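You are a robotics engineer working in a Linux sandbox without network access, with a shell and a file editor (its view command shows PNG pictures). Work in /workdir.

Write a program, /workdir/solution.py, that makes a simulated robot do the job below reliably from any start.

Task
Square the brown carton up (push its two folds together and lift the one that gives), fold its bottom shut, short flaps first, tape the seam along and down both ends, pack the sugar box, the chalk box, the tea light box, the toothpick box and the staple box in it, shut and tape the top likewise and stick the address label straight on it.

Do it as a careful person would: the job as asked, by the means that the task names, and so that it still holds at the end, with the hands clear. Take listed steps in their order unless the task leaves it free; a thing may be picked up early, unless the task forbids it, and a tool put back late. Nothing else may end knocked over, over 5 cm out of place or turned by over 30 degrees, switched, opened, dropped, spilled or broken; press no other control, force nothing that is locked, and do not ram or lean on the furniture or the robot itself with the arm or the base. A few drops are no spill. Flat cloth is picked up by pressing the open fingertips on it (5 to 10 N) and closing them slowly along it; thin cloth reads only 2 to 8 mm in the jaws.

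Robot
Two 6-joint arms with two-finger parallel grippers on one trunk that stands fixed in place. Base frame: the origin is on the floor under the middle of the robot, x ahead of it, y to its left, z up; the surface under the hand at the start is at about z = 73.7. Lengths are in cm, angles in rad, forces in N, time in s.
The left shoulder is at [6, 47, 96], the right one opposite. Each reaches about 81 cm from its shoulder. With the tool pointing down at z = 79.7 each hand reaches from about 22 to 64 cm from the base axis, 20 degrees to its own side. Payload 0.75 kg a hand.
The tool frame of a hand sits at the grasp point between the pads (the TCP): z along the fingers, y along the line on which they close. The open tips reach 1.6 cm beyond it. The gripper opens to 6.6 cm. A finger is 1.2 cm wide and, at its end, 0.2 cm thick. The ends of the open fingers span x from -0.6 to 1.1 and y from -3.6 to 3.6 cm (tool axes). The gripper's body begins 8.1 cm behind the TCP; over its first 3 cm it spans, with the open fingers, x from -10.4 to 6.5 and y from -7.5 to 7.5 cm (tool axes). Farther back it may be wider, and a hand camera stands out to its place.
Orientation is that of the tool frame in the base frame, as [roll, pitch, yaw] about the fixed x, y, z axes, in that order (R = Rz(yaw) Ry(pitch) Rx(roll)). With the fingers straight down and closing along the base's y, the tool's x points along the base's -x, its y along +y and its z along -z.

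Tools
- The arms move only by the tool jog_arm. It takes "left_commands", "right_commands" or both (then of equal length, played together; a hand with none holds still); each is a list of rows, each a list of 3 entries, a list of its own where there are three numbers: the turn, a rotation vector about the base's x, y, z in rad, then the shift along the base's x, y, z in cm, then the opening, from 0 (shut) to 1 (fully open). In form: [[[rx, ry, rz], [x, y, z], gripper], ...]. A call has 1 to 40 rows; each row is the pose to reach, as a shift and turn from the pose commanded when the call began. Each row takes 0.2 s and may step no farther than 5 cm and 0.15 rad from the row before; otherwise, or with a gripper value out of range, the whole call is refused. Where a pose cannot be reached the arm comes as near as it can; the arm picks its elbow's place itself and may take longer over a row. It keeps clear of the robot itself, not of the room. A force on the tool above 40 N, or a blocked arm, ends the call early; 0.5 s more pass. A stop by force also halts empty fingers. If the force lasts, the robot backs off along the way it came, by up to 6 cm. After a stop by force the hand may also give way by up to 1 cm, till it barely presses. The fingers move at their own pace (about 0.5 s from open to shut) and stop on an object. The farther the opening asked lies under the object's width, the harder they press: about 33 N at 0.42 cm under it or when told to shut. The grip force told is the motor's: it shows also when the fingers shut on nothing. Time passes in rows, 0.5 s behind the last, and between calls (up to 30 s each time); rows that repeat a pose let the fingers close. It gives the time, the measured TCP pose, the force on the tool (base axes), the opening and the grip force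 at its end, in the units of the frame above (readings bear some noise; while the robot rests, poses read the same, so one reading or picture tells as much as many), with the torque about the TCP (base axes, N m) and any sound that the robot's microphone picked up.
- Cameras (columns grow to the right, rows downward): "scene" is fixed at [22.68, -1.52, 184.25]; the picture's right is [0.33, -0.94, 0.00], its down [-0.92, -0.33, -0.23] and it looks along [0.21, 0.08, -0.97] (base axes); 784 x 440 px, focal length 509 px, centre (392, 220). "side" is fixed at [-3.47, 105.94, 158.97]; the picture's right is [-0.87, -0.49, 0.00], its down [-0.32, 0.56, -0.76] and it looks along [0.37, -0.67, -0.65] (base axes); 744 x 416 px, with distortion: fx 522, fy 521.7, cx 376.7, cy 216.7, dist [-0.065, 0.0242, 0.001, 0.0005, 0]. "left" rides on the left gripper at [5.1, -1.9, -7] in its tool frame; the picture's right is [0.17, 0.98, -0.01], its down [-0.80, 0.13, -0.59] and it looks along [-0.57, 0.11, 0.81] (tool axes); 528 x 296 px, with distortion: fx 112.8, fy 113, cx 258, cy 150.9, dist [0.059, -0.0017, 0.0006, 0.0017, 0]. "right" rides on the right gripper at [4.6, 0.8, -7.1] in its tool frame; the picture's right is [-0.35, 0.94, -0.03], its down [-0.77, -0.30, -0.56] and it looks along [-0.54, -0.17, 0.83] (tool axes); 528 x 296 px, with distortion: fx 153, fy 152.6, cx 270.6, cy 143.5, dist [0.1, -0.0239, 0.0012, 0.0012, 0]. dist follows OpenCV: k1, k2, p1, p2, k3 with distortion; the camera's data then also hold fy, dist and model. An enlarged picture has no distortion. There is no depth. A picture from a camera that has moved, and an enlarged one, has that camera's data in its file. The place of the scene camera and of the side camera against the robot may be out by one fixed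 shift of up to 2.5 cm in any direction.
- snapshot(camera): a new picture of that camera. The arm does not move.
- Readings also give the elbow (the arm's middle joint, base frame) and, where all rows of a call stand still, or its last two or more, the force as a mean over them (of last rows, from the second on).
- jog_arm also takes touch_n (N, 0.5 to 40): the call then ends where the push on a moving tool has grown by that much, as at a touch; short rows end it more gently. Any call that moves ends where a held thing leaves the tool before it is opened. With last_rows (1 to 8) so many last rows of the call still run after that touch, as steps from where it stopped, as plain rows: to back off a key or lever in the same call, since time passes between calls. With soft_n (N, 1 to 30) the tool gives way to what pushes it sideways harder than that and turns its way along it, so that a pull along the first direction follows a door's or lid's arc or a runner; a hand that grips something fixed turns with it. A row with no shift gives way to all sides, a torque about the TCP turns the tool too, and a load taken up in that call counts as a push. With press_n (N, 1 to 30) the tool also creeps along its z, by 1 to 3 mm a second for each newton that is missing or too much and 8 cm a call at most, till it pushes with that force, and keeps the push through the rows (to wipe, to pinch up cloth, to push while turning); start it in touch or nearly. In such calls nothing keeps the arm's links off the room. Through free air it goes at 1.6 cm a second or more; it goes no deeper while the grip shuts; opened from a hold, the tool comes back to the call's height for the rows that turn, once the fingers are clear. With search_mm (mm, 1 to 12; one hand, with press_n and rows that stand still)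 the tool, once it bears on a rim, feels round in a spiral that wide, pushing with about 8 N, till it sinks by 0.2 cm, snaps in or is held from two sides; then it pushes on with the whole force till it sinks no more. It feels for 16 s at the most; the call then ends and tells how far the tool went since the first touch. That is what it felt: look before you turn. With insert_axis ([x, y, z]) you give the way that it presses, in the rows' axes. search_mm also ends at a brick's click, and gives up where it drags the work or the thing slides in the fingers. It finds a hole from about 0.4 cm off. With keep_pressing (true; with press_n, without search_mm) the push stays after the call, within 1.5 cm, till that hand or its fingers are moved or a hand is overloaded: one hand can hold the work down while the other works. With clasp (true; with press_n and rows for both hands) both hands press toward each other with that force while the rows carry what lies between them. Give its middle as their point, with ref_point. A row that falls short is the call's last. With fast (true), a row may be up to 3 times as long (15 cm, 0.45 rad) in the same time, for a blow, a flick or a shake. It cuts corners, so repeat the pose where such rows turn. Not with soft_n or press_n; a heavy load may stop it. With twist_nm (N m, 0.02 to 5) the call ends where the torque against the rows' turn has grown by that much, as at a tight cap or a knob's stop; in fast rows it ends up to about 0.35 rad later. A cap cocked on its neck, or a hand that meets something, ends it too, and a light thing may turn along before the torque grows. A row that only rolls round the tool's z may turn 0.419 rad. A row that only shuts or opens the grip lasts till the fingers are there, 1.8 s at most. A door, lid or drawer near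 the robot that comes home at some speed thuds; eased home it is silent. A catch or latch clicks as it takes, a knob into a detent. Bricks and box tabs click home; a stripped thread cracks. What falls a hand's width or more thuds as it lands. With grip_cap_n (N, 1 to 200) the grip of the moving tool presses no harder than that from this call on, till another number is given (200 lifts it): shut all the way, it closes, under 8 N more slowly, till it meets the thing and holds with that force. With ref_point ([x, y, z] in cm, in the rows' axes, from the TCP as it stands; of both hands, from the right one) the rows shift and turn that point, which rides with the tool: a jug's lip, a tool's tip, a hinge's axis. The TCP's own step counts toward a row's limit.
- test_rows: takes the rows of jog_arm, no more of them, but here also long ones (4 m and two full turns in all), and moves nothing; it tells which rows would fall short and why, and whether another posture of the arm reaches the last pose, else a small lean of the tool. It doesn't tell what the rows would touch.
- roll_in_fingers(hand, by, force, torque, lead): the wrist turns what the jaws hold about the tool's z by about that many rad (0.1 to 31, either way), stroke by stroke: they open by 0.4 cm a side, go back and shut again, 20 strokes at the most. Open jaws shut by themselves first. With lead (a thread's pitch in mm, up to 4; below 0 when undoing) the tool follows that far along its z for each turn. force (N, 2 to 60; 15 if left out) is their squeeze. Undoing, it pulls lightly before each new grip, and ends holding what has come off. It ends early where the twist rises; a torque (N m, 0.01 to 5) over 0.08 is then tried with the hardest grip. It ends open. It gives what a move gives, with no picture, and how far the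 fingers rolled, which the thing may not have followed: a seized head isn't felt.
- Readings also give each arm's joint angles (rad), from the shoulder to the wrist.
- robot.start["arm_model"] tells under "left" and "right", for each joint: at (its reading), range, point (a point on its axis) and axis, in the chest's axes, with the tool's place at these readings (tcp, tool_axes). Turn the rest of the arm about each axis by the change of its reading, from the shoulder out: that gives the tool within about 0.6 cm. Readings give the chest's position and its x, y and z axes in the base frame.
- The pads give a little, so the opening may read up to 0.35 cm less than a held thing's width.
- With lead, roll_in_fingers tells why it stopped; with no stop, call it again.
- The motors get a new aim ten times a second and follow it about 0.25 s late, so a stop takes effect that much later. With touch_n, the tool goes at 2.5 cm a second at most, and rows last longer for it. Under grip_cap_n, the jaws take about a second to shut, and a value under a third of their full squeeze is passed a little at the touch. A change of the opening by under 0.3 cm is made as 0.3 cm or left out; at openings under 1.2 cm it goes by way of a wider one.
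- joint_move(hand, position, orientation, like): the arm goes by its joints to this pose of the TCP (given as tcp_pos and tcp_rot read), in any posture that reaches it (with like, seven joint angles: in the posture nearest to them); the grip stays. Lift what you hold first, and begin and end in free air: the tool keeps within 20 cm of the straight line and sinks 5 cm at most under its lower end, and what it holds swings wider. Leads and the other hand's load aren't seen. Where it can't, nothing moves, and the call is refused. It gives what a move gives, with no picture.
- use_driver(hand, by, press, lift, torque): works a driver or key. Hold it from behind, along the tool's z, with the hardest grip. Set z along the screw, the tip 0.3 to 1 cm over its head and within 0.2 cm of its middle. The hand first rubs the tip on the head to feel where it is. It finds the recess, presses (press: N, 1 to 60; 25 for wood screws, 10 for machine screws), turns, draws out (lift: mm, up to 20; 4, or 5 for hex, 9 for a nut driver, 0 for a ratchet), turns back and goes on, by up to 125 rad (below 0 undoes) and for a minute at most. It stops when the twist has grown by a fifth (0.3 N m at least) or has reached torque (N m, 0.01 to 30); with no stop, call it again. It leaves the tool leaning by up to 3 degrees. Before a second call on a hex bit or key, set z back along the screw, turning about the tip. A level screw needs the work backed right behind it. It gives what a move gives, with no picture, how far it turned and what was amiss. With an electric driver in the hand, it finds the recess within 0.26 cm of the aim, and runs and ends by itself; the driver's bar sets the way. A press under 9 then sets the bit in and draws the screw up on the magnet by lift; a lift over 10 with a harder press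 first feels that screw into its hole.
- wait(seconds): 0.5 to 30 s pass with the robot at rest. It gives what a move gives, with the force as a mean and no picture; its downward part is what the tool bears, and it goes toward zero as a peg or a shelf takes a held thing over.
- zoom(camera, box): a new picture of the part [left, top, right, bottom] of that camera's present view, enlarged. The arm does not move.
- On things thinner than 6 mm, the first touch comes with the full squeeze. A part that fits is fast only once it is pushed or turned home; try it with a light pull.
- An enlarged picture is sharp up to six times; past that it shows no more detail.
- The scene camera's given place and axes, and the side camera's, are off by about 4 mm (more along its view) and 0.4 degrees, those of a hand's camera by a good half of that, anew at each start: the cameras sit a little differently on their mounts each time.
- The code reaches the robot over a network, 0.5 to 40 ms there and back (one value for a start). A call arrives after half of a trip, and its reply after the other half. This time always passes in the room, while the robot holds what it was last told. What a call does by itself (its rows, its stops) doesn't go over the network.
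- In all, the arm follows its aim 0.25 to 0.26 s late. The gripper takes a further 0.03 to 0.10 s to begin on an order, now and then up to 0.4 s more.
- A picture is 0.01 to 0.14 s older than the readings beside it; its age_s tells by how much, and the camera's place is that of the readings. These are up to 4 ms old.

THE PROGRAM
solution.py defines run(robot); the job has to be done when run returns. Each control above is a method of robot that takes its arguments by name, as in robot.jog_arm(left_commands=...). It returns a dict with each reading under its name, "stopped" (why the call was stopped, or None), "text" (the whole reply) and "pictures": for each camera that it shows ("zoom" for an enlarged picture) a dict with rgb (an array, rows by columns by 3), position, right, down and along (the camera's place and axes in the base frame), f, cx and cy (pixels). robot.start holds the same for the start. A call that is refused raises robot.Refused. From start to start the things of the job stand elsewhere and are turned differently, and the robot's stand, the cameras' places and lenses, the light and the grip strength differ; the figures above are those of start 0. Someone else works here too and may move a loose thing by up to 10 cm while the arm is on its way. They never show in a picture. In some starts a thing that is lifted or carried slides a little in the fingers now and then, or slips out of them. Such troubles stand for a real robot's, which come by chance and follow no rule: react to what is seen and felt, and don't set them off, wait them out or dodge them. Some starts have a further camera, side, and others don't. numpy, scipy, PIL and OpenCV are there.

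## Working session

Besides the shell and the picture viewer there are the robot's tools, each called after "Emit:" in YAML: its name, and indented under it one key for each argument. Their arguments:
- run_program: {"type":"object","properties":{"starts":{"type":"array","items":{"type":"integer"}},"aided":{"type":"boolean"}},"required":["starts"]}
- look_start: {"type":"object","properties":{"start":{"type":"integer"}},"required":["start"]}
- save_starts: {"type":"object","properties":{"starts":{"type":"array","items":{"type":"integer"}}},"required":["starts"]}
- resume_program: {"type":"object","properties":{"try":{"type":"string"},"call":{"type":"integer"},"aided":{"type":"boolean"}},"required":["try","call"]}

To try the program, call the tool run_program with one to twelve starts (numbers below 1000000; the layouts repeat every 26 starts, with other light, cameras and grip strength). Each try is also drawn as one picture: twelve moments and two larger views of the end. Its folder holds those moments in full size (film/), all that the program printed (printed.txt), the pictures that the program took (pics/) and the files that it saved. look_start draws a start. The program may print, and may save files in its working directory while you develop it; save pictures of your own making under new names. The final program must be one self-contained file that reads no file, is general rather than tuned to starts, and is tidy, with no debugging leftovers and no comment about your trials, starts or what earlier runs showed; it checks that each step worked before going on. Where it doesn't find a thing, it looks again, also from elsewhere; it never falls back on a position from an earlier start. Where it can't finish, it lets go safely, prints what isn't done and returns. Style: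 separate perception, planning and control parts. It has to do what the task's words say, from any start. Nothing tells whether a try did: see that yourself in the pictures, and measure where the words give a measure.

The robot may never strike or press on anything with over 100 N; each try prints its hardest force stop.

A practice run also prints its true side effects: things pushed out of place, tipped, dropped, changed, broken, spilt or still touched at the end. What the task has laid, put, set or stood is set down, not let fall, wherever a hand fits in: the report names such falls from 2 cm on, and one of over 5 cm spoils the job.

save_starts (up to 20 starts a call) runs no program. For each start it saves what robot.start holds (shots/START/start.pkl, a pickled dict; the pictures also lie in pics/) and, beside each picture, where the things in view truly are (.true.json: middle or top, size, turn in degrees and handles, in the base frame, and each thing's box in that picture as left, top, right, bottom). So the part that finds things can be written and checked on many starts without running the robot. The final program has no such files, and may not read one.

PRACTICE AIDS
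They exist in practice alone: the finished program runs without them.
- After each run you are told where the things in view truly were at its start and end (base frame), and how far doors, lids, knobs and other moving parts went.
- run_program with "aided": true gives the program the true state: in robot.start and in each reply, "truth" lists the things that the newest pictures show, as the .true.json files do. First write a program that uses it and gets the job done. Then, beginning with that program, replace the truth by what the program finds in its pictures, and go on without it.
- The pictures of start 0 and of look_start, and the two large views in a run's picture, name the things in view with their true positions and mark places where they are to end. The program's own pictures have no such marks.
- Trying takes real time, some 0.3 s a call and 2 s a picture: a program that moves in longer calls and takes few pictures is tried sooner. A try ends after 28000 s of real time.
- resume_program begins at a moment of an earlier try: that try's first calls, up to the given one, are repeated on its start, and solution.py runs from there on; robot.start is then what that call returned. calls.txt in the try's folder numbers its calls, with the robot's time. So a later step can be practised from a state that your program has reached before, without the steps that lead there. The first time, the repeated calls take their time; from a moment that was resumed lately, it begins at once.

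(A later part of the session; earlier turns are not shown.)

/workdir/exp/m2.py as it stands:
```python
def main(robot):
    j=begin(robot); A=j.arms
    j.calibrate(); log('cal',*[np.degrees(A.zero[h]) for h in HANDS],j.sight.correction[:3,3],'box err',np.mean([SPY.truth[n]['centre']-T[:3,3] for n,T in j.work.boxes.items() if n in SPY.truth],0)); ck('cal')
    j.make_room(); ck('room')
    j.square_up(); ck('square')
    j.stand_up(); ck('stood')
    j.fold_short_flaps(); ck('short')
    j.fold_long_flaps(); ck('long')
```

View /workdir/view/a.png

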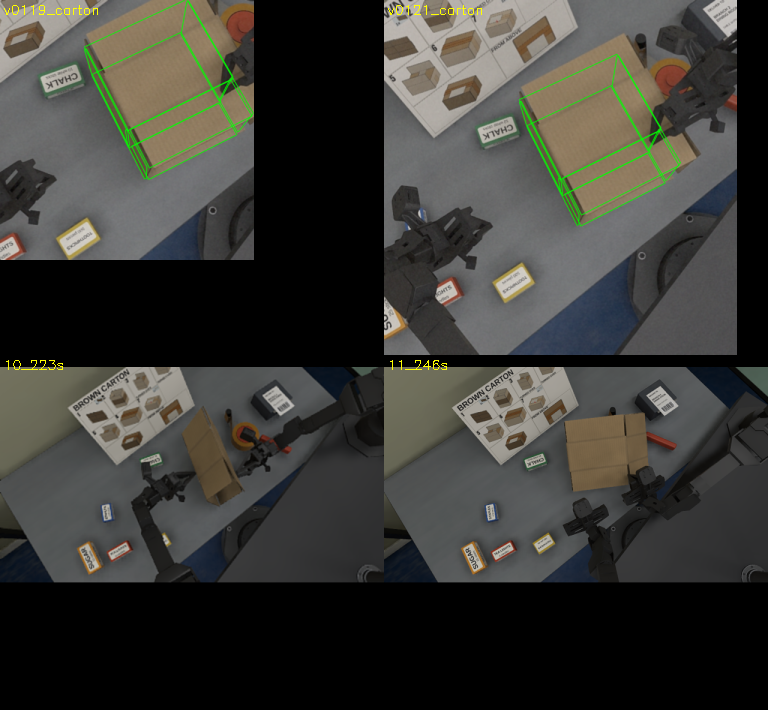

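```bash
cd /workdir && wc -l src/*.py exp/spy.py exp/m2.py exp/gun.py exp/fold.py exp/turn.py && cat src/50_job.py
```

```text
  141 src/00_head.py
   28 src/05_arm.py
   88 src/15_things.py
  347 src/20_sight.py
  287 src/30_plan.py
  150 src/40_arms.py
  315 src/50_job.py
   66 exp/spy.py
    8 exp/m2.py
   77 exp/gun.py
   54 exp/fold.py
   40 exp/turn.py
 1601 total


def check(condition, failure):
    if not condition:
        raise Halt(failure)


class Job:
    """The steps of the job."""

    def __init__(self, robot):
        self.arms, self.work = Arms(robot), Workplace()
        self.sight, self.overview = Sight(robot, self.arms), None
        self.flat = self.tube = self.carton = self.gun_home = None
        self.foot = LONG_HINGE + FLAP

    def travel(self, load=(), tries=3, **paths):
        """Brings the hands through free air to the beginnings of their paths."""
        arms, blocks = self.arms, self.work.solids()
        for hand in set(HANDS) - set(paths):
            blocks = blocks + moved(arms.base[hand], arm_solids(hand, arms.joints(hand), arms.opening(hand)))
        routes = {hand: route(hand, arms.solve(hand, arms.aim[hand], arms.joints(hand)), [inv(arms.base[hand]) @ T for T in path],
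                              arms.gap[hand], moved(inv(arms.base[hand]), blocks), load) for hand, path in paths.items()}
        try:
            arms.follow(**routes)
        except FellShort:
            check(tries > 1, "an arm could not get to its place")
            self.travel(load, tries - 1, **paths)

    def park(self, *hands):
        away = {hand: [parked(hand)] for hand in hands or HANDS if apart(self.arms.aim[hand], parked(hand)) > 4}
        if away:
            self.travel(**away)

    def look_over_table(self):
        self.park()
        self.overview = self.sight.look([block((22, 78), (-72, 66), (74, 78))], 0, 0.1)
        return self.overview

    def views(self):
        yield self.overview
        yield self.look_over_table()
        for hand, y in product(HANDS, (45, 15)):
            self.travel(**{hand: [pose([38, SIDE[hand] * y, 104], DOWN)]})
            view = self.sight.from_hand(hand)
            self.park()
            yield view

    def seek(self, name, find):
        """Finds a thing in the latest overview, else in a new one, else from the hands."""
        return first((T for T in map(find, self.views()) if T is not None), f"the {name} is nowhere to be seen")

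    def seek_boxes(self, names):
        work = self.work
        work.boxes = {name: self.seek(name, lambda view: find_box(view, name, work.table, work.top)) for name in names}

    def survey(self):
        """Finds all things while the carton lies flat."""
        work = self.work
        self.look_over_table()
        self.flat = self.seek("carton", lambda view: find_flat_carton(view, *((74, 3) if work.table is None else (work.table,))))
        work.table, work.carton = self.flat[2, 3], [apply(self.flat, FLAT_CARTON)]
        work.top = find_table(self.overview, work.table)
        self.seek_boxes(BOXES)
        work.gun = self.seek("tape gun", lambda view: find_gun(view, work.table))
        work.label = self.seek("label", lambda view: find_label(view, work.table))
        work.feeder = [apply(work.label, FEEDER)]
        others = self.overview.paint([apply(T, box_corners(name) * 1.2) for name, T in work.boxes.items()] + work.feeder)
        work.sign = find_sign(self.overview, work.table, work.top > self.overview.plan(others, work.table))

    def calibrate(self):
        """Learns where the hands truly are, and where the scene camera is, from views of the flat carton."""
        arms = self.arms
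        self.survey()
        for hand in HANDS:
            found = first((found for found in map(self.measure_arm, [hand] * 3) if found), f"the {hand} arm could not be measured")
            arms.zero[hand], arms.base[hand], arms.mount[hand] = found
            arms.aim[hand] = arms.pose(hand)
        centring = pose(np.mean([SHOULDER[hand] - apply(arms.base[hand], SHOULDER[hand]) for hand in HANDS], axis=0))
        self.sight.correction, self.work.table = centring, self.work.table + centring[2, 3]
        for hand in HANDS:
            arms.base[hand], arms.aim[hand] = centring @ arms.base[hand], centring @ arms.aim[hand]
        self.survey()
        self.gun_home = self.work.gun

    def measure_arm(self, hand):
        looks, before = [], self.flat
        for T in viewpoints(hand, before[:3, 3], self.work.solids()):
            self.travel(**{hand: [T]})
            self.arms.call("wait", seconds=0.5)
            looks.append((self.arms.joints(hand), self.sight.from_hand(hand).hide([apply(self.work.gun, GUN_ROLL)], 2)))
        self.park()
        return fit_arm(hand, looks, before) if self.flat_unmoved() else None

    def flat_unmoved(self):
        now = fit_flat_carton(self.sight.look(self.work.carton), self.flat, 0.001)
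        if now is not None and apart(now, self.flat) < 0.4:
            return True
        self.survey()
        return False

    def take_box(self, name, **limits):
        """Grips a box with the left hand and lifts it. Returns the tool's pose in the box's frame, or None if it didn't work."""
        arms, work = self.arms, self.work
        arms.gap["left"], hovering = FULL_OPENING, None
        for _ in range(4):
            grasp, hold = next(box_grasps(work, name, work.boxes[name], **limits), (None, None))
            if grasp is None:
                return None
            if hovering is not None and travel_time(grasp, hovering, 1.5, 17) < 1:
                break
            self.travel(left=[backed(grasp, 6), grasp])
            arms.settle("left")
            hovering, box = grasp, find_box(self.sight.from_hand("left"), name, work.table, work.top)
            if box is None:
                return None
            work.boxes[name] = box
        stopped = arms.go("left", [backed(grasp, 4), grasp], speed=7)
        if not stopped:
            arms.go("left", gap=0, hold=4, grip_cap_n=14)
        if stopped or not self.holds_box(name):
            arms.go("left", gap=FULL_OPENING, hold=3)
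            arms.go("left", backed(grasp, 6))
            return None
        arms.go("left", raised(grasp, 4.5), speed=8)
        return hold if self.holds_box(name) else None

    def holds_box(self, name):
        return abs(self.arms.opening("left") + 0.1 - BOXES[name][0][1]) < 0.45

    def set_box_aside(self, name, room):
        """Takes a box, or first draws it within reach, and sets it down on a free spot."""
        arms, work = self.arms, self.work
        if next(box_grasps(work, name, work.boxes[name]), None) is None:
            path, arms.gap["left"] = raking(work, name), 3.0
            self.travel(left=path)
            arms.settle("left")
            arms.go("left", path[1:] + [raised(blend(path[2], path[1], 0.1), 6)], speed=6)
            return False
        hold = self.take_box(name)
        if hold is None:
            return False
        spot = free_spot(work, name, hold, room)
        self.travel(left=[raised(spot @ hold, 4.5), spot @ hold], load=[apply(inv(hold), box_corners(name))])
        if not self.holds_box(name):
            return False
        arms.go("left", raised(spot @ hold, 0.1), speed=6)
        arms.go("left", gap=FULL_OPENING, hold=2)
        arms.go("left", backed(spot @ hold, 6), grip_cap_n=200)
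        work.boxes[name] = spot
        return True

    def make_room(self):
        """Moves boxes and tape gun out of the way of the hands that will open the carton."""
        arms, work = self.arms, self.work
        for _ in range(14):
            room = needed_room(self.flat)
            crowding = [name for name, T in work.boxes.items() if distance(lattice([apply(T, box_corners(name))]), room) < 0]
            crowding.sort(key=lambda name: np.linalg.norm(work.boxes[name][:3, 3] - SHOULDER["left"]))
            if crowding:
                if not self.set_box_aside(crowding[0], room):
                    self.survey()
                continue
            path = gun_push(work, self.flat)
            if path is None:
                return
            arms.gap["right"] = 4.0
            self.travel(right=path)
            arms.go("right", path[1:] + [blend(path[2], path[1], 0.4), raised(blend(path[2], path[1], 0.4), 6)], speed=5)
            self.survey()
        raise Halt("the things round the carton could not be moved aside")

    def find_carton(self, guess, shape, spread=()):
        """Looks at the opened carton, which should be near the guess and have this shape. None if it isn't so."""
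        for margin in (7, 18):
            view = self.sight.look(moved(guess, shape(*[0] * len(spread))), margin)
            found = fit_carton(view, guess, shape, spread)
            if found and apart(found[0], guess) < margin - 2:
                self.work.carton = moved(found[0], shape(*found[1]))
                return found
        return None

    def touch_folds(self):
        """Sets the left fingertips on the table against their fold and a right fingertip against the other fold."""
        arms = self.arms
        for _ in range(3):
            self.make_room()
            beside = both(lambda hand: beside_fold(hand, self.flat))
            beside["right"] = clear_of_gun(beside["right"], self.flat, self.work.gun)
            arms.gap.update(FOLD_GAP)
            self.travel(**both(lambda hand: [raised(beside[hand], 7)] + [on_fold(hand, self.flat, beside[hand], *step) for step in OPENING_OUT]))
            if self.flat_unmoved():
                break

        def tip(hand):
            return apply(arms.pose(hand), FOLD_FINGER[hand])

        arms.move(**both(lambda hand: raised(beside[hand], 0.6)), speed=8, hold=1)
        table = {}
        for _ in range(8):
            if len(table) < 2:
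                arms.move(**{hand: raised(arms.aim[hand], -0.35) for hand in HANDS if hand not in table})
                table = {hand: tip(hand)[2] for hand in HANDS if arms.upward_force(hand) > 7} | table
        check(len(table) == 2, "the fingertips did not find the table")
        wanted = table["right"] + 0.85
        arms.move(raised(beside["left"], table["left"] - self.work.table - 0.2), raised(beside["right"], wanted - self.work.table - 0.35), speed=2)
        for _ in range(10):
            if wanted - tip("right")[2] > 0.06:
                arms.shift("right", max(0.1, 0.7 * (wanted - tip("right")[2])) * Z)
        arms.drag["right"] *= 0
        arms.go("right", swung("right", 2.6 / (tip("right") - SHOULDER["right"])[0]) @ arms.aim["right"], speed=2)
        return both(lambda hand: at(tip(hand), beside[hand][:3, :3], FOLD_FINGER[hand]))

    def square_up(self):
        """Pushes the folds together, lifts the one that gives, and bends the creases so far that the carton stays square."""
        arms = self.arms
        starts = self.touch_folds()

        def squeeze(steps, force, speed=4):
            paths = both(lambda hand: [on_fold(hand, self.flat, starts[hand], *step) for step in steps])
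            way = unit(apply(paths["right"][-1], FOLD_FINGER["right"]) - apply(paths["left"][-1], TIP))
            return arms.move(**paths, push=both(lambda hand: SIDE[hand] * force * way), speed=speed)

        stages = [([(2,)], 6), ([(6,)], 18), ([(14,), (22,)], 18, 3), ([(30, 3)], 4), (OPENING_OUT[:3], 2), (OPENING_OUT[3:], 1), (EASING_BACK, 0)]
        any(squeeze(*stage) for stage in stages)
        arms.move(**both(lambda hand: pose(6 * SIDE[hand] * self.flat[:3, 1]) @ arms.aim[hand]), push=both(lambda _: 0 * Z), speed=3, hold=3)
        arms.move(**both(lambda hand: raised(arms.aim[hand], 10)))
        found = self.find_carton(self.flat @ pose(8.5 * Y), lambda shear: moved(raised(lying(pose()), HALF_WIDTH * (cos(shear) - 1)), carton_panels(shear=shear)), [10])
        check(found and abs(found[1][0]) < 20, "the carton did not stay square")
        self.tube = found[0]

    def grip_flaps(self, paths):
        """Goes along the paths, shuts the fingers and checks that each hand has a flap."""
        self.arms.move(**paths, speed=7)
        self.arms.move(gap=dict.fromkeys(paths, 0), hold=4, grip_cap_n=200)
        check(all(0.08 < self.arms.opening(hand) < 0.9 for hand in paths), "a flap was missed")

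    def stand_up(self):
        """Takes the lying carton by the two short flaps that face the robot and stands it on the bench place."""
        arms, bench = self.arms, place(*BENCH[:2], self.work.table + self.foot, BENCH[2])
        middle, approach, turning = pose([35, 0, self.work.table]), {}, {}
        upright = lying(middle, self.foot, 90, 0.5)
        for hand in HANDS:
            approach[hand], turning[hand] = upending(hand, self.tube, middle, self.foot)
        arms.gap.update(both(lambda _: 6.0))
        self.travel(**both(lambda hand: approach[hand] + turning[hand]))
        self.grip_flaps(approach)
        arms.move(**turning, speed=7)
        arms.move(gap=both(lambda _: 3.5), hold=3)
        holds = both(lambda hand: flap_grip(hand, -15, 5, 1))
        self.grip_flaps(both(lambda hand: upright @ holds[hand]))
        arms.move(**both(lambda hand: [raised(blend(upright, raised(bench, 0.5), share), up) @ holds[hand]
                                       for share, up in ((0, 1.5), (0.33, 1.5), (0.66, 1.5), (1, 1.5), (1, 0.2))]), speed=8)
        arms.move(gap=both(lambda _: 3), hold=3)
        arms.move(**both(lambda hand: raised(bench @ holds[hand], 4.5)), speed=6)
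        self.carton = bench
        self.see_carton((0, -8, 0, -8))

    def see_carton(self, flaps):
        """Finds the upright carton, whose upper flaps should stand at about these angles, and returns their angles."""
        found = self.find_carton(self.carton, lambda shear, *more: carton_panels(np.add(flaps, more), self.foot > LID + 1, shear), [4] + [25] * 4)
        check(found, "the carton does not stand as it should")
        self.carton = found[0]
        return np.add(flaps, found[1][1:])

    def fold_short_flaps(self):
        """Folds both short flaps well past shut, so that they stay mostly down."""
        arms, carton = self.arms, self.carton

        def pushing(*angles, up=0.0):
            return both(lambda hand: [raised(carton @ short_flap_push(hand, angle), up) for angle in angles])

        arms.move(**pushing(-20, up=4.5), gap=both(lambda _: 0), speed=8)
        arms.move(**pushing(-20), speed=8)
        for angles in ((0, 20, 40), (60, 80, 100), (120, 135)):
            arms.move(**pushing(*angles), push=both(lambda hand: -3 * (SIDE[hand] * cos(angles[-1]) * carton[:3, 1] + sin(angles[-1]) * Z)), speed=8)
        arms.call("wait", seconds=12)
        arms.move(**pushing(120, 90), push=both(lambda _: 0 * Z), speed=8)
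        arms.move(**pushing(60), speed=8)
        arms.move(**pushing(20, up=5), speed=8)
        self.see_carton((0, 70, 0, 70))

    def fold_long_flaps(self):
        """Holds the short flaps down, folds the far long flap over them, then the near one over all three."""
        arms, carton = self.arms, self.carton

        def far(*how):
            return carton @ far_flap_grip(*how)

        def near(angle, up=0.0):
            return raised(carton @ near_flap_push(angle), up)

        arms.shift("left", 8 * carton[:3, 1], gap=5)
        self.travel(left=[far(0, 8, 4), far(0), far(40), far(80)])
        arms.move([far(0, 8, 4), far(0, 5)], [carton @ spanning(10), carton @ spanning(8)], gap={"right": FULL_OPENING})
        self.grip_flaps({"left": far(0)})
        arms.go("right", carton @ spanning(0), speed=6)
        arms.go("left", [far(15), far(30), far(45)], speed=5)
        arms.move([far(45), far(68)], [carton @ spanning(4), carton @ spanning(10)], speed=6)
        arms.go("left", far(80))
        self.work.carton = moved(carton, carton_panels((80, 90, 0, 90)))
        self.travel(right=[near(-18, 5), near(90)])
        arms.go("right", near(-18))
        for angles in ((0, 20), (40, 55), (68, 80)):
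            level = 6 * cos(angles[-1]) * carton[:3, 0]
            arms.move(right=[near(angle) for angle in angles], push={"right": level - 6 * sin(angles[-1]) * Z, "left": -level}, speed=5)
        arms.move(gap={"left": 1.5}, push={"right": -9 * Z, "left": 0 * Z}, hold=2)
        arms.go("left", far(78, 6), speed=5)
        arms.go("right", [near(85), near(90, -0.4)], speed=3, push=-18 * Z)
        arms.go("left", pose(8 * Z + 4 * carton[:3, 0]) @ far(40, 10))
        arms.call("wait", seconds=12)
        arms.go("right", [near(90, 3), near(90, 9)], speed=5, push=0 * Z)
        self.work.carton = moved(carton, carton_panels((50, 85, 50, 85)))
        self.park()
        self.see_carton((50, 85, 50, 85))
```

```bash
cd /workdir && cat src/30_plan.py
```

```text
DOWN = tool_axes(-Z, X)
TUCKED = np.array([-0.35, 1.7])  # shoulder and elbow with the hand held high and near
SHOULDER_TORQUE = 11.0


class Workplace:
    """What is known of the things on the table."""

    def __init__(self):
        self.table, self.top, self.sign, self.feeder, self.carton = None, None, [], [], []
        self.boxes, self.gun, self.label = {}, None, None

    def solids(self, *without):
        if self.table is None:
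            return [PLATFORM, block((15, 100), 90, (60, 83))]
        parts = {name: [apply(T, box_corners(name))] for name, T in self.boxes.items()}
        parts.update(table=[block((15, 100), 90, (self.table - 5, self.table))], platform=[PLATFORM], sign=self.sign,
                     feeder=self.feeder, carton=self.carton, gun=[] if self.gun is None else moved(self.gun, GUN_BLOCKS))
        return [solid for name, solids in parts.items() if name not in without for solid in solids]

    def bears(self, solids):
        return not (outline_mask(solids) > self.top).any()


def lattice(solids, spacing=1.8):
    """Points that fill six-sided solids."""
    points = []
    for solid in solids:
        grid = solid.reshape(2, 2, 2, 3)
        for axis in range(3):
            a, b = np.moveaxis(grid, axis, 0)
            grid = np.linspace(a, b, int(np.linalg.norm(b - a, axis=-1).max() / spacing) + 2, axis=axis)
        points.append(grid.reshape(-1, 3))
    return np.vstack(points)


def distance(points, blocks):
    """The least distance from points to blocks, below zero inside of them."""
    least = np.inf
    for corners in blocks:
        edges = corners[[4, 2, 1]] - corners[0]
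        out = np.abs((points - corners.mean(axis=0)) @ unit(edges).T) - np.linalg.norm(edges, axis=1) / 2
        least = min(least, np.min(np.linalg.norm(np.maximum(out, 0), axis=1) + np.minimum(out.max(axis=1), 0)))
    return least


@lru_cache(maxsize=None)
def hand_points(gap):
    return lattice(hand_solids(gap))


def clearance(poses, gap, blocks, load=()):
    points = np.vstack([hand_points(gap), *load])
    return distance(np.vstack([apply(T, points) for T in poses]), blocks)


def reachable(hand, poses, burden=(0.0, TIP), margin=0.08):
    return best_margin(hand, poses) > margin and \
        all(abs(sum(joint_torques(hand, inverse(hand, T), burden=burden))[1]) < SHOULDER_TORQUE for T in poses)


def first(options, missing):
    for option in options:
        return option
    raise Halt(missing)


def joint_steps(hand, corners):
    """Postures, a row's step apart, along straight lines through the joints' space."""
    steps, legs = [corners[0]], []
    for a, b in zip(corners, corners[1:]):
        if a[4] * b[4] < 0:  # the other joints rest while the wrist passes through straight
            straight, bend = a + (b - a) * a[4] / (a[4] - b[4]), 0.15 * np.sign(a[4]) * np.eye(6)[4]
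            legs += [(a, straight + bend), (straight + bend, straight - bend)]
            a = straight - bend
        legs.append((a, b))
    for a, b in legs:
        eighths = [forward(hand, q)[0] for q in np.linspace(a, b, 9)]
        rows = max(np.abs(b - a).max() / 0.16, 8 * max(travel_time(A, B, 20, 32) for A, B in zip(eighths, eighths[1:])) / 0.2)
        steps += list(np.linspace(a, b, int(np.ceil(rows)) + 1)[1:])
    return steps


def route(hand, start, path, gap, blocks, load=()):
    """Postures that lead clear of the blocks to the beginning of a path, in a posture that can follow it."""
    if best_margin(hand, path) == -1:
        raise Halt(f"the {hand} hand cannot reach {path[-1][:3, 3].round()}")
    goal = max(postures(hand, path[0]), key=lambda q: min(posture_margin(hand, path, q), 0.15) + 0.01 * (q[4] * start[4] > 0))
    ways = []
    for tuck in (0, 0.12, 0.25, 0.5, 1):
        steps = joint_steps(hand, [start, *(np.r_[q[0], q[1:3] + tuck * (TUCKED - q[1:3]), q[3:]] for q in (start, goal)), goal])
        poses = [forward(hand, q)[0] for q in steps]
        rooms = [clearance([T], gap, blocks, load) for T in poses]
        needs = [min(4, *(rooms[end] - 0.3 + 0.25 * apart(T, poses[end]) for end in (0, -1))) for T in poses]
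        ways.append((min(np.subtract(rooms, needs)), steps))
        if ways[-1][0] >= 0:
            break
    return max(ways, key=lambda way: way[0])[1]


def parked(hand):
    return at([10, SIDE[hand] * 76, 106], tool_axes(-Z, SIDE[hand] * Y))


def viewpoints(hand, target, blocks, count=8):
    """Poses, as unlike one another as may be, from which a hand's camera sees a target."""
    options = []
    for bearing, tilt, span, roll in product(range(0, 360, 45), (22, 48), (17, 28), range(0, 360, 45)):
        R = rot(Z, bearing) @ rot(Y, tilt) @ DOWN @ rot(Z, roll)
        T = pose(target - span * R[:, 2], R @ rot(Y, 12))
        q = inverse(hand, T)
        if q is not None and posture_margin(hand, [T], q) > 0.25 and np.abs(q[3:]).max() < 2 and clearance([T], FULL_OPENING, blocks) > 6:
            options.append((q * [3, 2, 2, 1, 1.5, 0.5], T))
    chosen = [first(options, f"the {hand} hand has no view of the carton")]
    while len(chosen) < count:
        chosen.append(max(options, key=lambda option: min(np.linalg.norm(option[0] - q) for q, _ in chosen)))
    return [T for _, T in sorted(chosen, key=lambda option: option[0][5])]


def backed(T, by):
    return T @ pose(-by * Z)


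def raised(T, by):
    return pose(by * Z) @ T


def box_grip(name, depth, pitch=0, roll=0):
    """The tool's pose in a box's frame, holding it across its width."""
    height = BOXES[name][0][2]
    tips = max(height - depth, 0.55 + 3.3 * abs(sin(roll)) + 0.85 * abs(sin(pitch)))
    return at((tips - height / 2) * Z, rot(X, roll) @ rot(Y, -pitch) @ DOWN)


def box_grasps(work, name, box, pitches=(0, 15, -15, 30, -30, 42, 52), rolls=(0, 7, -7, 14, -14)):
    """The ways, best first, in which the left hand can take a box: the tool's pose, and that in the held box's frame."""
    _, width, height = BOXES[name][0]
    for roll, pitch, depth in product(rolls, pitches, (2.1, 1.4)):
        if (3.3 + width / 2) * abs(sin(roll)) < height - 1.3:
            poses = [box @ place(0, 0, 0, flip) @ box_grip(name, depth, pitch, roll) for flip in (0, 180)]
            for T in sorted(poses, key=lambda T: T[:3, 0] @ (T[:3, 3] - SHOULDER["left"])):
                path = [backed(T, 6), T, raised(T, 5)]
                if reachable("left", path) and clearance(path[:2], FULL_OPENING, work.solids(name)) > 0.3:
                    yield T, box_grip(name, depth, pitch)


def needed_room(flat):
    """Where the carton and the hands on it need the table free."""
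    return [apply(flat, block((-6, 5), (17, 29), (0, 10))), apply(pose(flat[2, 3] * Z), block((18, 55), (-20, 17), (0, 10)))]


def free_spot(work, name, hold, room):
    """The nearest place out of the way where a held box can be set down and later be taken from straight above."""
    box, corners, others = work.boxes[name], box_corners(name), work.solids(name, "table")
    spots = sorted(product(range(27, 60, 2), range(21, 70, 2)), key=lambda spot: np.linalg.norm(spot - box[:2, 3]))
    points = lattice([corners])
    for reach, (x, y), turn in product((52, 60), spots, (0, 30, -30, 60, -60, 90, -90)):
        outward = np.array([x, y]) - SHOULDER["left"][:2]
        spot = place(x, y, box[2, 3], heading(outward) + turn)
        if np.linalg.norm(outward) < reach and np.hypot(x - BENCH[0], y - BENCH[1]) > 24 \
                and distance(apply(spot, points), room) > 1 and distance(apply(spot, points), others) > 3 \
                and work.bears([apply(spot, corners + 1.5 * np.sign(corners))]) \
                and reachable("left", [spot @ hold, backed(spot @ hold, 6)]) and clearance([spot @ hold], FULL_OPENING, others) > 1:
            return spot
    raise Halt(f"there is no free place for the {name}")


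def raking(work, name):
    """A path on which the left fingers reach over a box that lies too far off and draw it nearer."""
    box, (length, width, height) = work.boxes[name], BOXES[name][0]
    outward = heading(box[:3, 3] - SHOULDER["left"])
    for side in sorted(range(0, 360, 90), key=lambda side: abs(wrap(heading(box[:3, 0]) + side - outward)))[:2]:
        edge = box @ place(0, 0, height / 2, side) @ pose((width if side % 180 else length) / 2 * X)
        for pitch in range(20, 60, 5):
            hook = edge @ at([0.9 * np.tan(np.radians(pitch + 16)) + 0.3, 0, -0.9], rot(Y, -pitch) @ DOWN, [1.1, 0, 1.6])
            path = [raised(hook, 4), hook, pose(-9 * unit(edge[:3, 0] + 0.5 * rot(Z, outward) @ X)) @ hook]
            if reachable("left", path, margin=0.0) and clearance(path[:2], 3.0, work.solids(name, "table")) > 0.3:
                return path
    raise Halt(f"the {name} is out of reach")


FOLD_FINGER = {"left": TIP, "right": TIP - 3.3 * Y}
FOLD_GAP = {"left": 0.0, "right": FULL_OPENING}
OPENING_OUT = [(angle, max(0, (angle - 25) * 0.6)) for angle in range(40, 151, 10)]
EASING_BACK = [(angle, 15 + (angle - 100) * 1.2) for angle in range(140, 99, -10)]


def on_fold(hand, flat, start, angle, rise=0):
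    """The pose of a hand that began at start on its fold, with the carton opened by an angle and its lower wall risen."""
    if hand == "left":
        y, z = 2 * HALF_LENGTH * (cos(rise) - 1), 2 * HALF_LENGTH * sin(rise) - 0.15
        lean = np.clip(3.5 * z - 3, 0, 48)
    else:
        y, z = 2 * HALF_WIDTH * (1 - cos(angle - rise)), 2 * HALF_WIDTH * sin(angle - rise) - 0.52
        lean = rise + np.clip(z - 4, 0, 5)
    return at(apply(start, FOLD_FINGER[hand]) + y * flat[:3, 1] + z * Z, rot(flat[:3, 0], -SIDE[hand] * lean) @ start[:3, :3], FOLD_FINGER[hand])


def beside_fold(hand, flat):
    """The pose of a hand with its fingertip on the table next to the middle of its fold of the flat carton."""
    lean = -27 if hand == "left" else 15
    poses = (flat @ at(SIDE[hand] * 18.8 * Y, rot(Y, -pitch) @ rot(X, lean) @ DOWN, FOLD_FINGER[hand]) for pitch in sorted(range(-20, 41, 5), key=abs))
    return first((T for T in poses if reachable(hand, [T] + [on_fold(hand, flat, T, *step) for step in OPENING_OUT])
                  and inverse(hand, T)[2] > 0.6), f"the carton's {hand} fold is out of reach")


def clear_of_gun(start, flat, gun, room=0.5):
    """The right hand's start, shifted along its fold so that it keeps clear of the tape gun; None if it can't."""
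    for along in (0, -2, 2, -3.8, 3.8):
        T = pose(along * flat[:3, 0]) @ start
        path = [raised(T, up) for up in (0, 3, 6)] + [on_fold("right", flat, T, *step) for step in OPENING_OUT]
        if clearance(path, FULL_OPENING, moved(gun, GUN_BLOCKS)) > room:
            return T
    return None


def gun_push(work, flat):
    """A path on which the right fingers push the tape gun away from the carton's fold; None if it isn't in the way."""
    start = beside_fold("right", flat)
    if clear_of_gun(start, flat, work.gun) is not None:
        return None
    for far, aside, pitch in product(range(2, 12), (0, 20, -20, 40, -40, 60, -60), (0, 15, 30)):
        turn = rot(Z, heading(-flat[:3, 1]) + aside)
        way, goal = turn @ X, pose(far * turn @ X) @ work.gun
        if distance(lattice(moved(goal, GUN_BLOCKS)), work.solids("gun", "table")) > 0.8 and work.bears([apply(goal, GUN_ROLL)]) \
                and clear_of_gun(start, flat, goal, 1.3) is not None:
            touch = at(apply(work.gun, GUN_ROLL.mean(axis=0)) - 5.1 * way, turn @ rot(Y, pitch) @ DOWN, [-0.6, 0, 1.6])
            behind = pose(-(2 + 3 * sin(pitch)) * way) @ touch
            path = [raised(behind, 6), behind, pose(far * way) @ touch]
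            if reachable("right", path):
                return path
    raise Halt("the tape gun lies in the way and has no room to go to")


BENCH = (36.0, 0.5, 45.0)  # x, y and yaw at which both hands can work on the upright carton


def lying(ground, foot=0.0, turned=0, up=0.0):
    """The carton's frame over its place on the table, as it is turned from lying on a long wall to standing."""
    return ground @ pose(((HALF_WIDTH + BOARD) * cos(turned) + foot * sin(turned) + up) * Z, rot(Y, turned - 90))


def flap_grip(hand, pitch, splay=0.0, along=3.0):
    """A hand holding its short flap, in the carton's frame."""
    s = SIDE[hand]
    return pose([0, s * HALF_LENGTH, SHORT_HINGE], rot(X, -s * splay)) @ at([along, s * BOARD / 2, 4.8], rot(Y, pitch) @ DOWN)


def upending(hand, tube, middle, foot):
    """A hand's path to its short flap of the lying carton, and on till the carton stands over the middle place."""
    for splay in (0, 8, 15, 22):
        turning = [lying(blend(tube, middle, share), foot, 90 * share, 2) @ flap_grip(hand, 38, splay + (15 - splay) * share)
                   for share in np.linspace(0, 1, 7)]
        grip = raised(turning[0], -2)
        approach = [raised(backed(grip, 6), 3), backed(grip, 6), grip]
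        if reachable(hand, approach + turning, margin=0.05):
            return approach, turning + [raised(turning[-1], -1.5)]
    raise Halt(f"the lying carton is out of the {hand} hand's reach")


def short_flap_push(hand, angle, radius=5.0):
    s = SIDE[hand]
    R = rot(Y, np.interp(angle, [40, 100], [-18, 0])) @ rot(X, -s * np.interp(angle, [0, 40, 90, 135], [12, 20, 20, 6]))
    return at(apply(pose([0, s * HALF_LENGTH, SHORT_HINGE], rot(X, s * angle)), [0, s * BOARD, radius]),
              R @ tool_axes(-Z, [cos(35), s * sin(35), 0]))


def spanning(up):
    """The open right hand with a fingertip on each short flap."""
    return at([-0.8, 0.95, 3.3 + up], rot(Y, np.interp(up, [3, 8], [0, -15])) @ rot(X, 16) @ DOWN)


def far_flap_grip(angle, back=0.0, up=0.0):
    return pose([HALF_WIDTH, 0, LONG_HINGE + up], rot(Y, -angle)) @ at([BOARD / 2, 7.8 + back, 5.8], tool_axes([0, -cos(15), -sin(15)], -Z))


def near_flap_push(angle, radius=5.6):
    lean = np.interp(angle, [10, 65], [18, 35])
    R = rot(Z, -45) @ tool_axes([0, sin(lean), -cos(lean)], -Z)
    return at(apply(pose([-HALF_WIDTH, 8.5, LONG_HINGE], rot(Y, angle)), [-BOARD / 2, 0, radius]), R, [-0.6, -3.3 * np.sign(R[0, 1]), 1.6])


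def swung(hand, angle):
    """The turn of a whole arm about its first joint."""
    return pose(SHOULDER[hand], rz(angle)) @ pose(-SHOULDER[hand])
```

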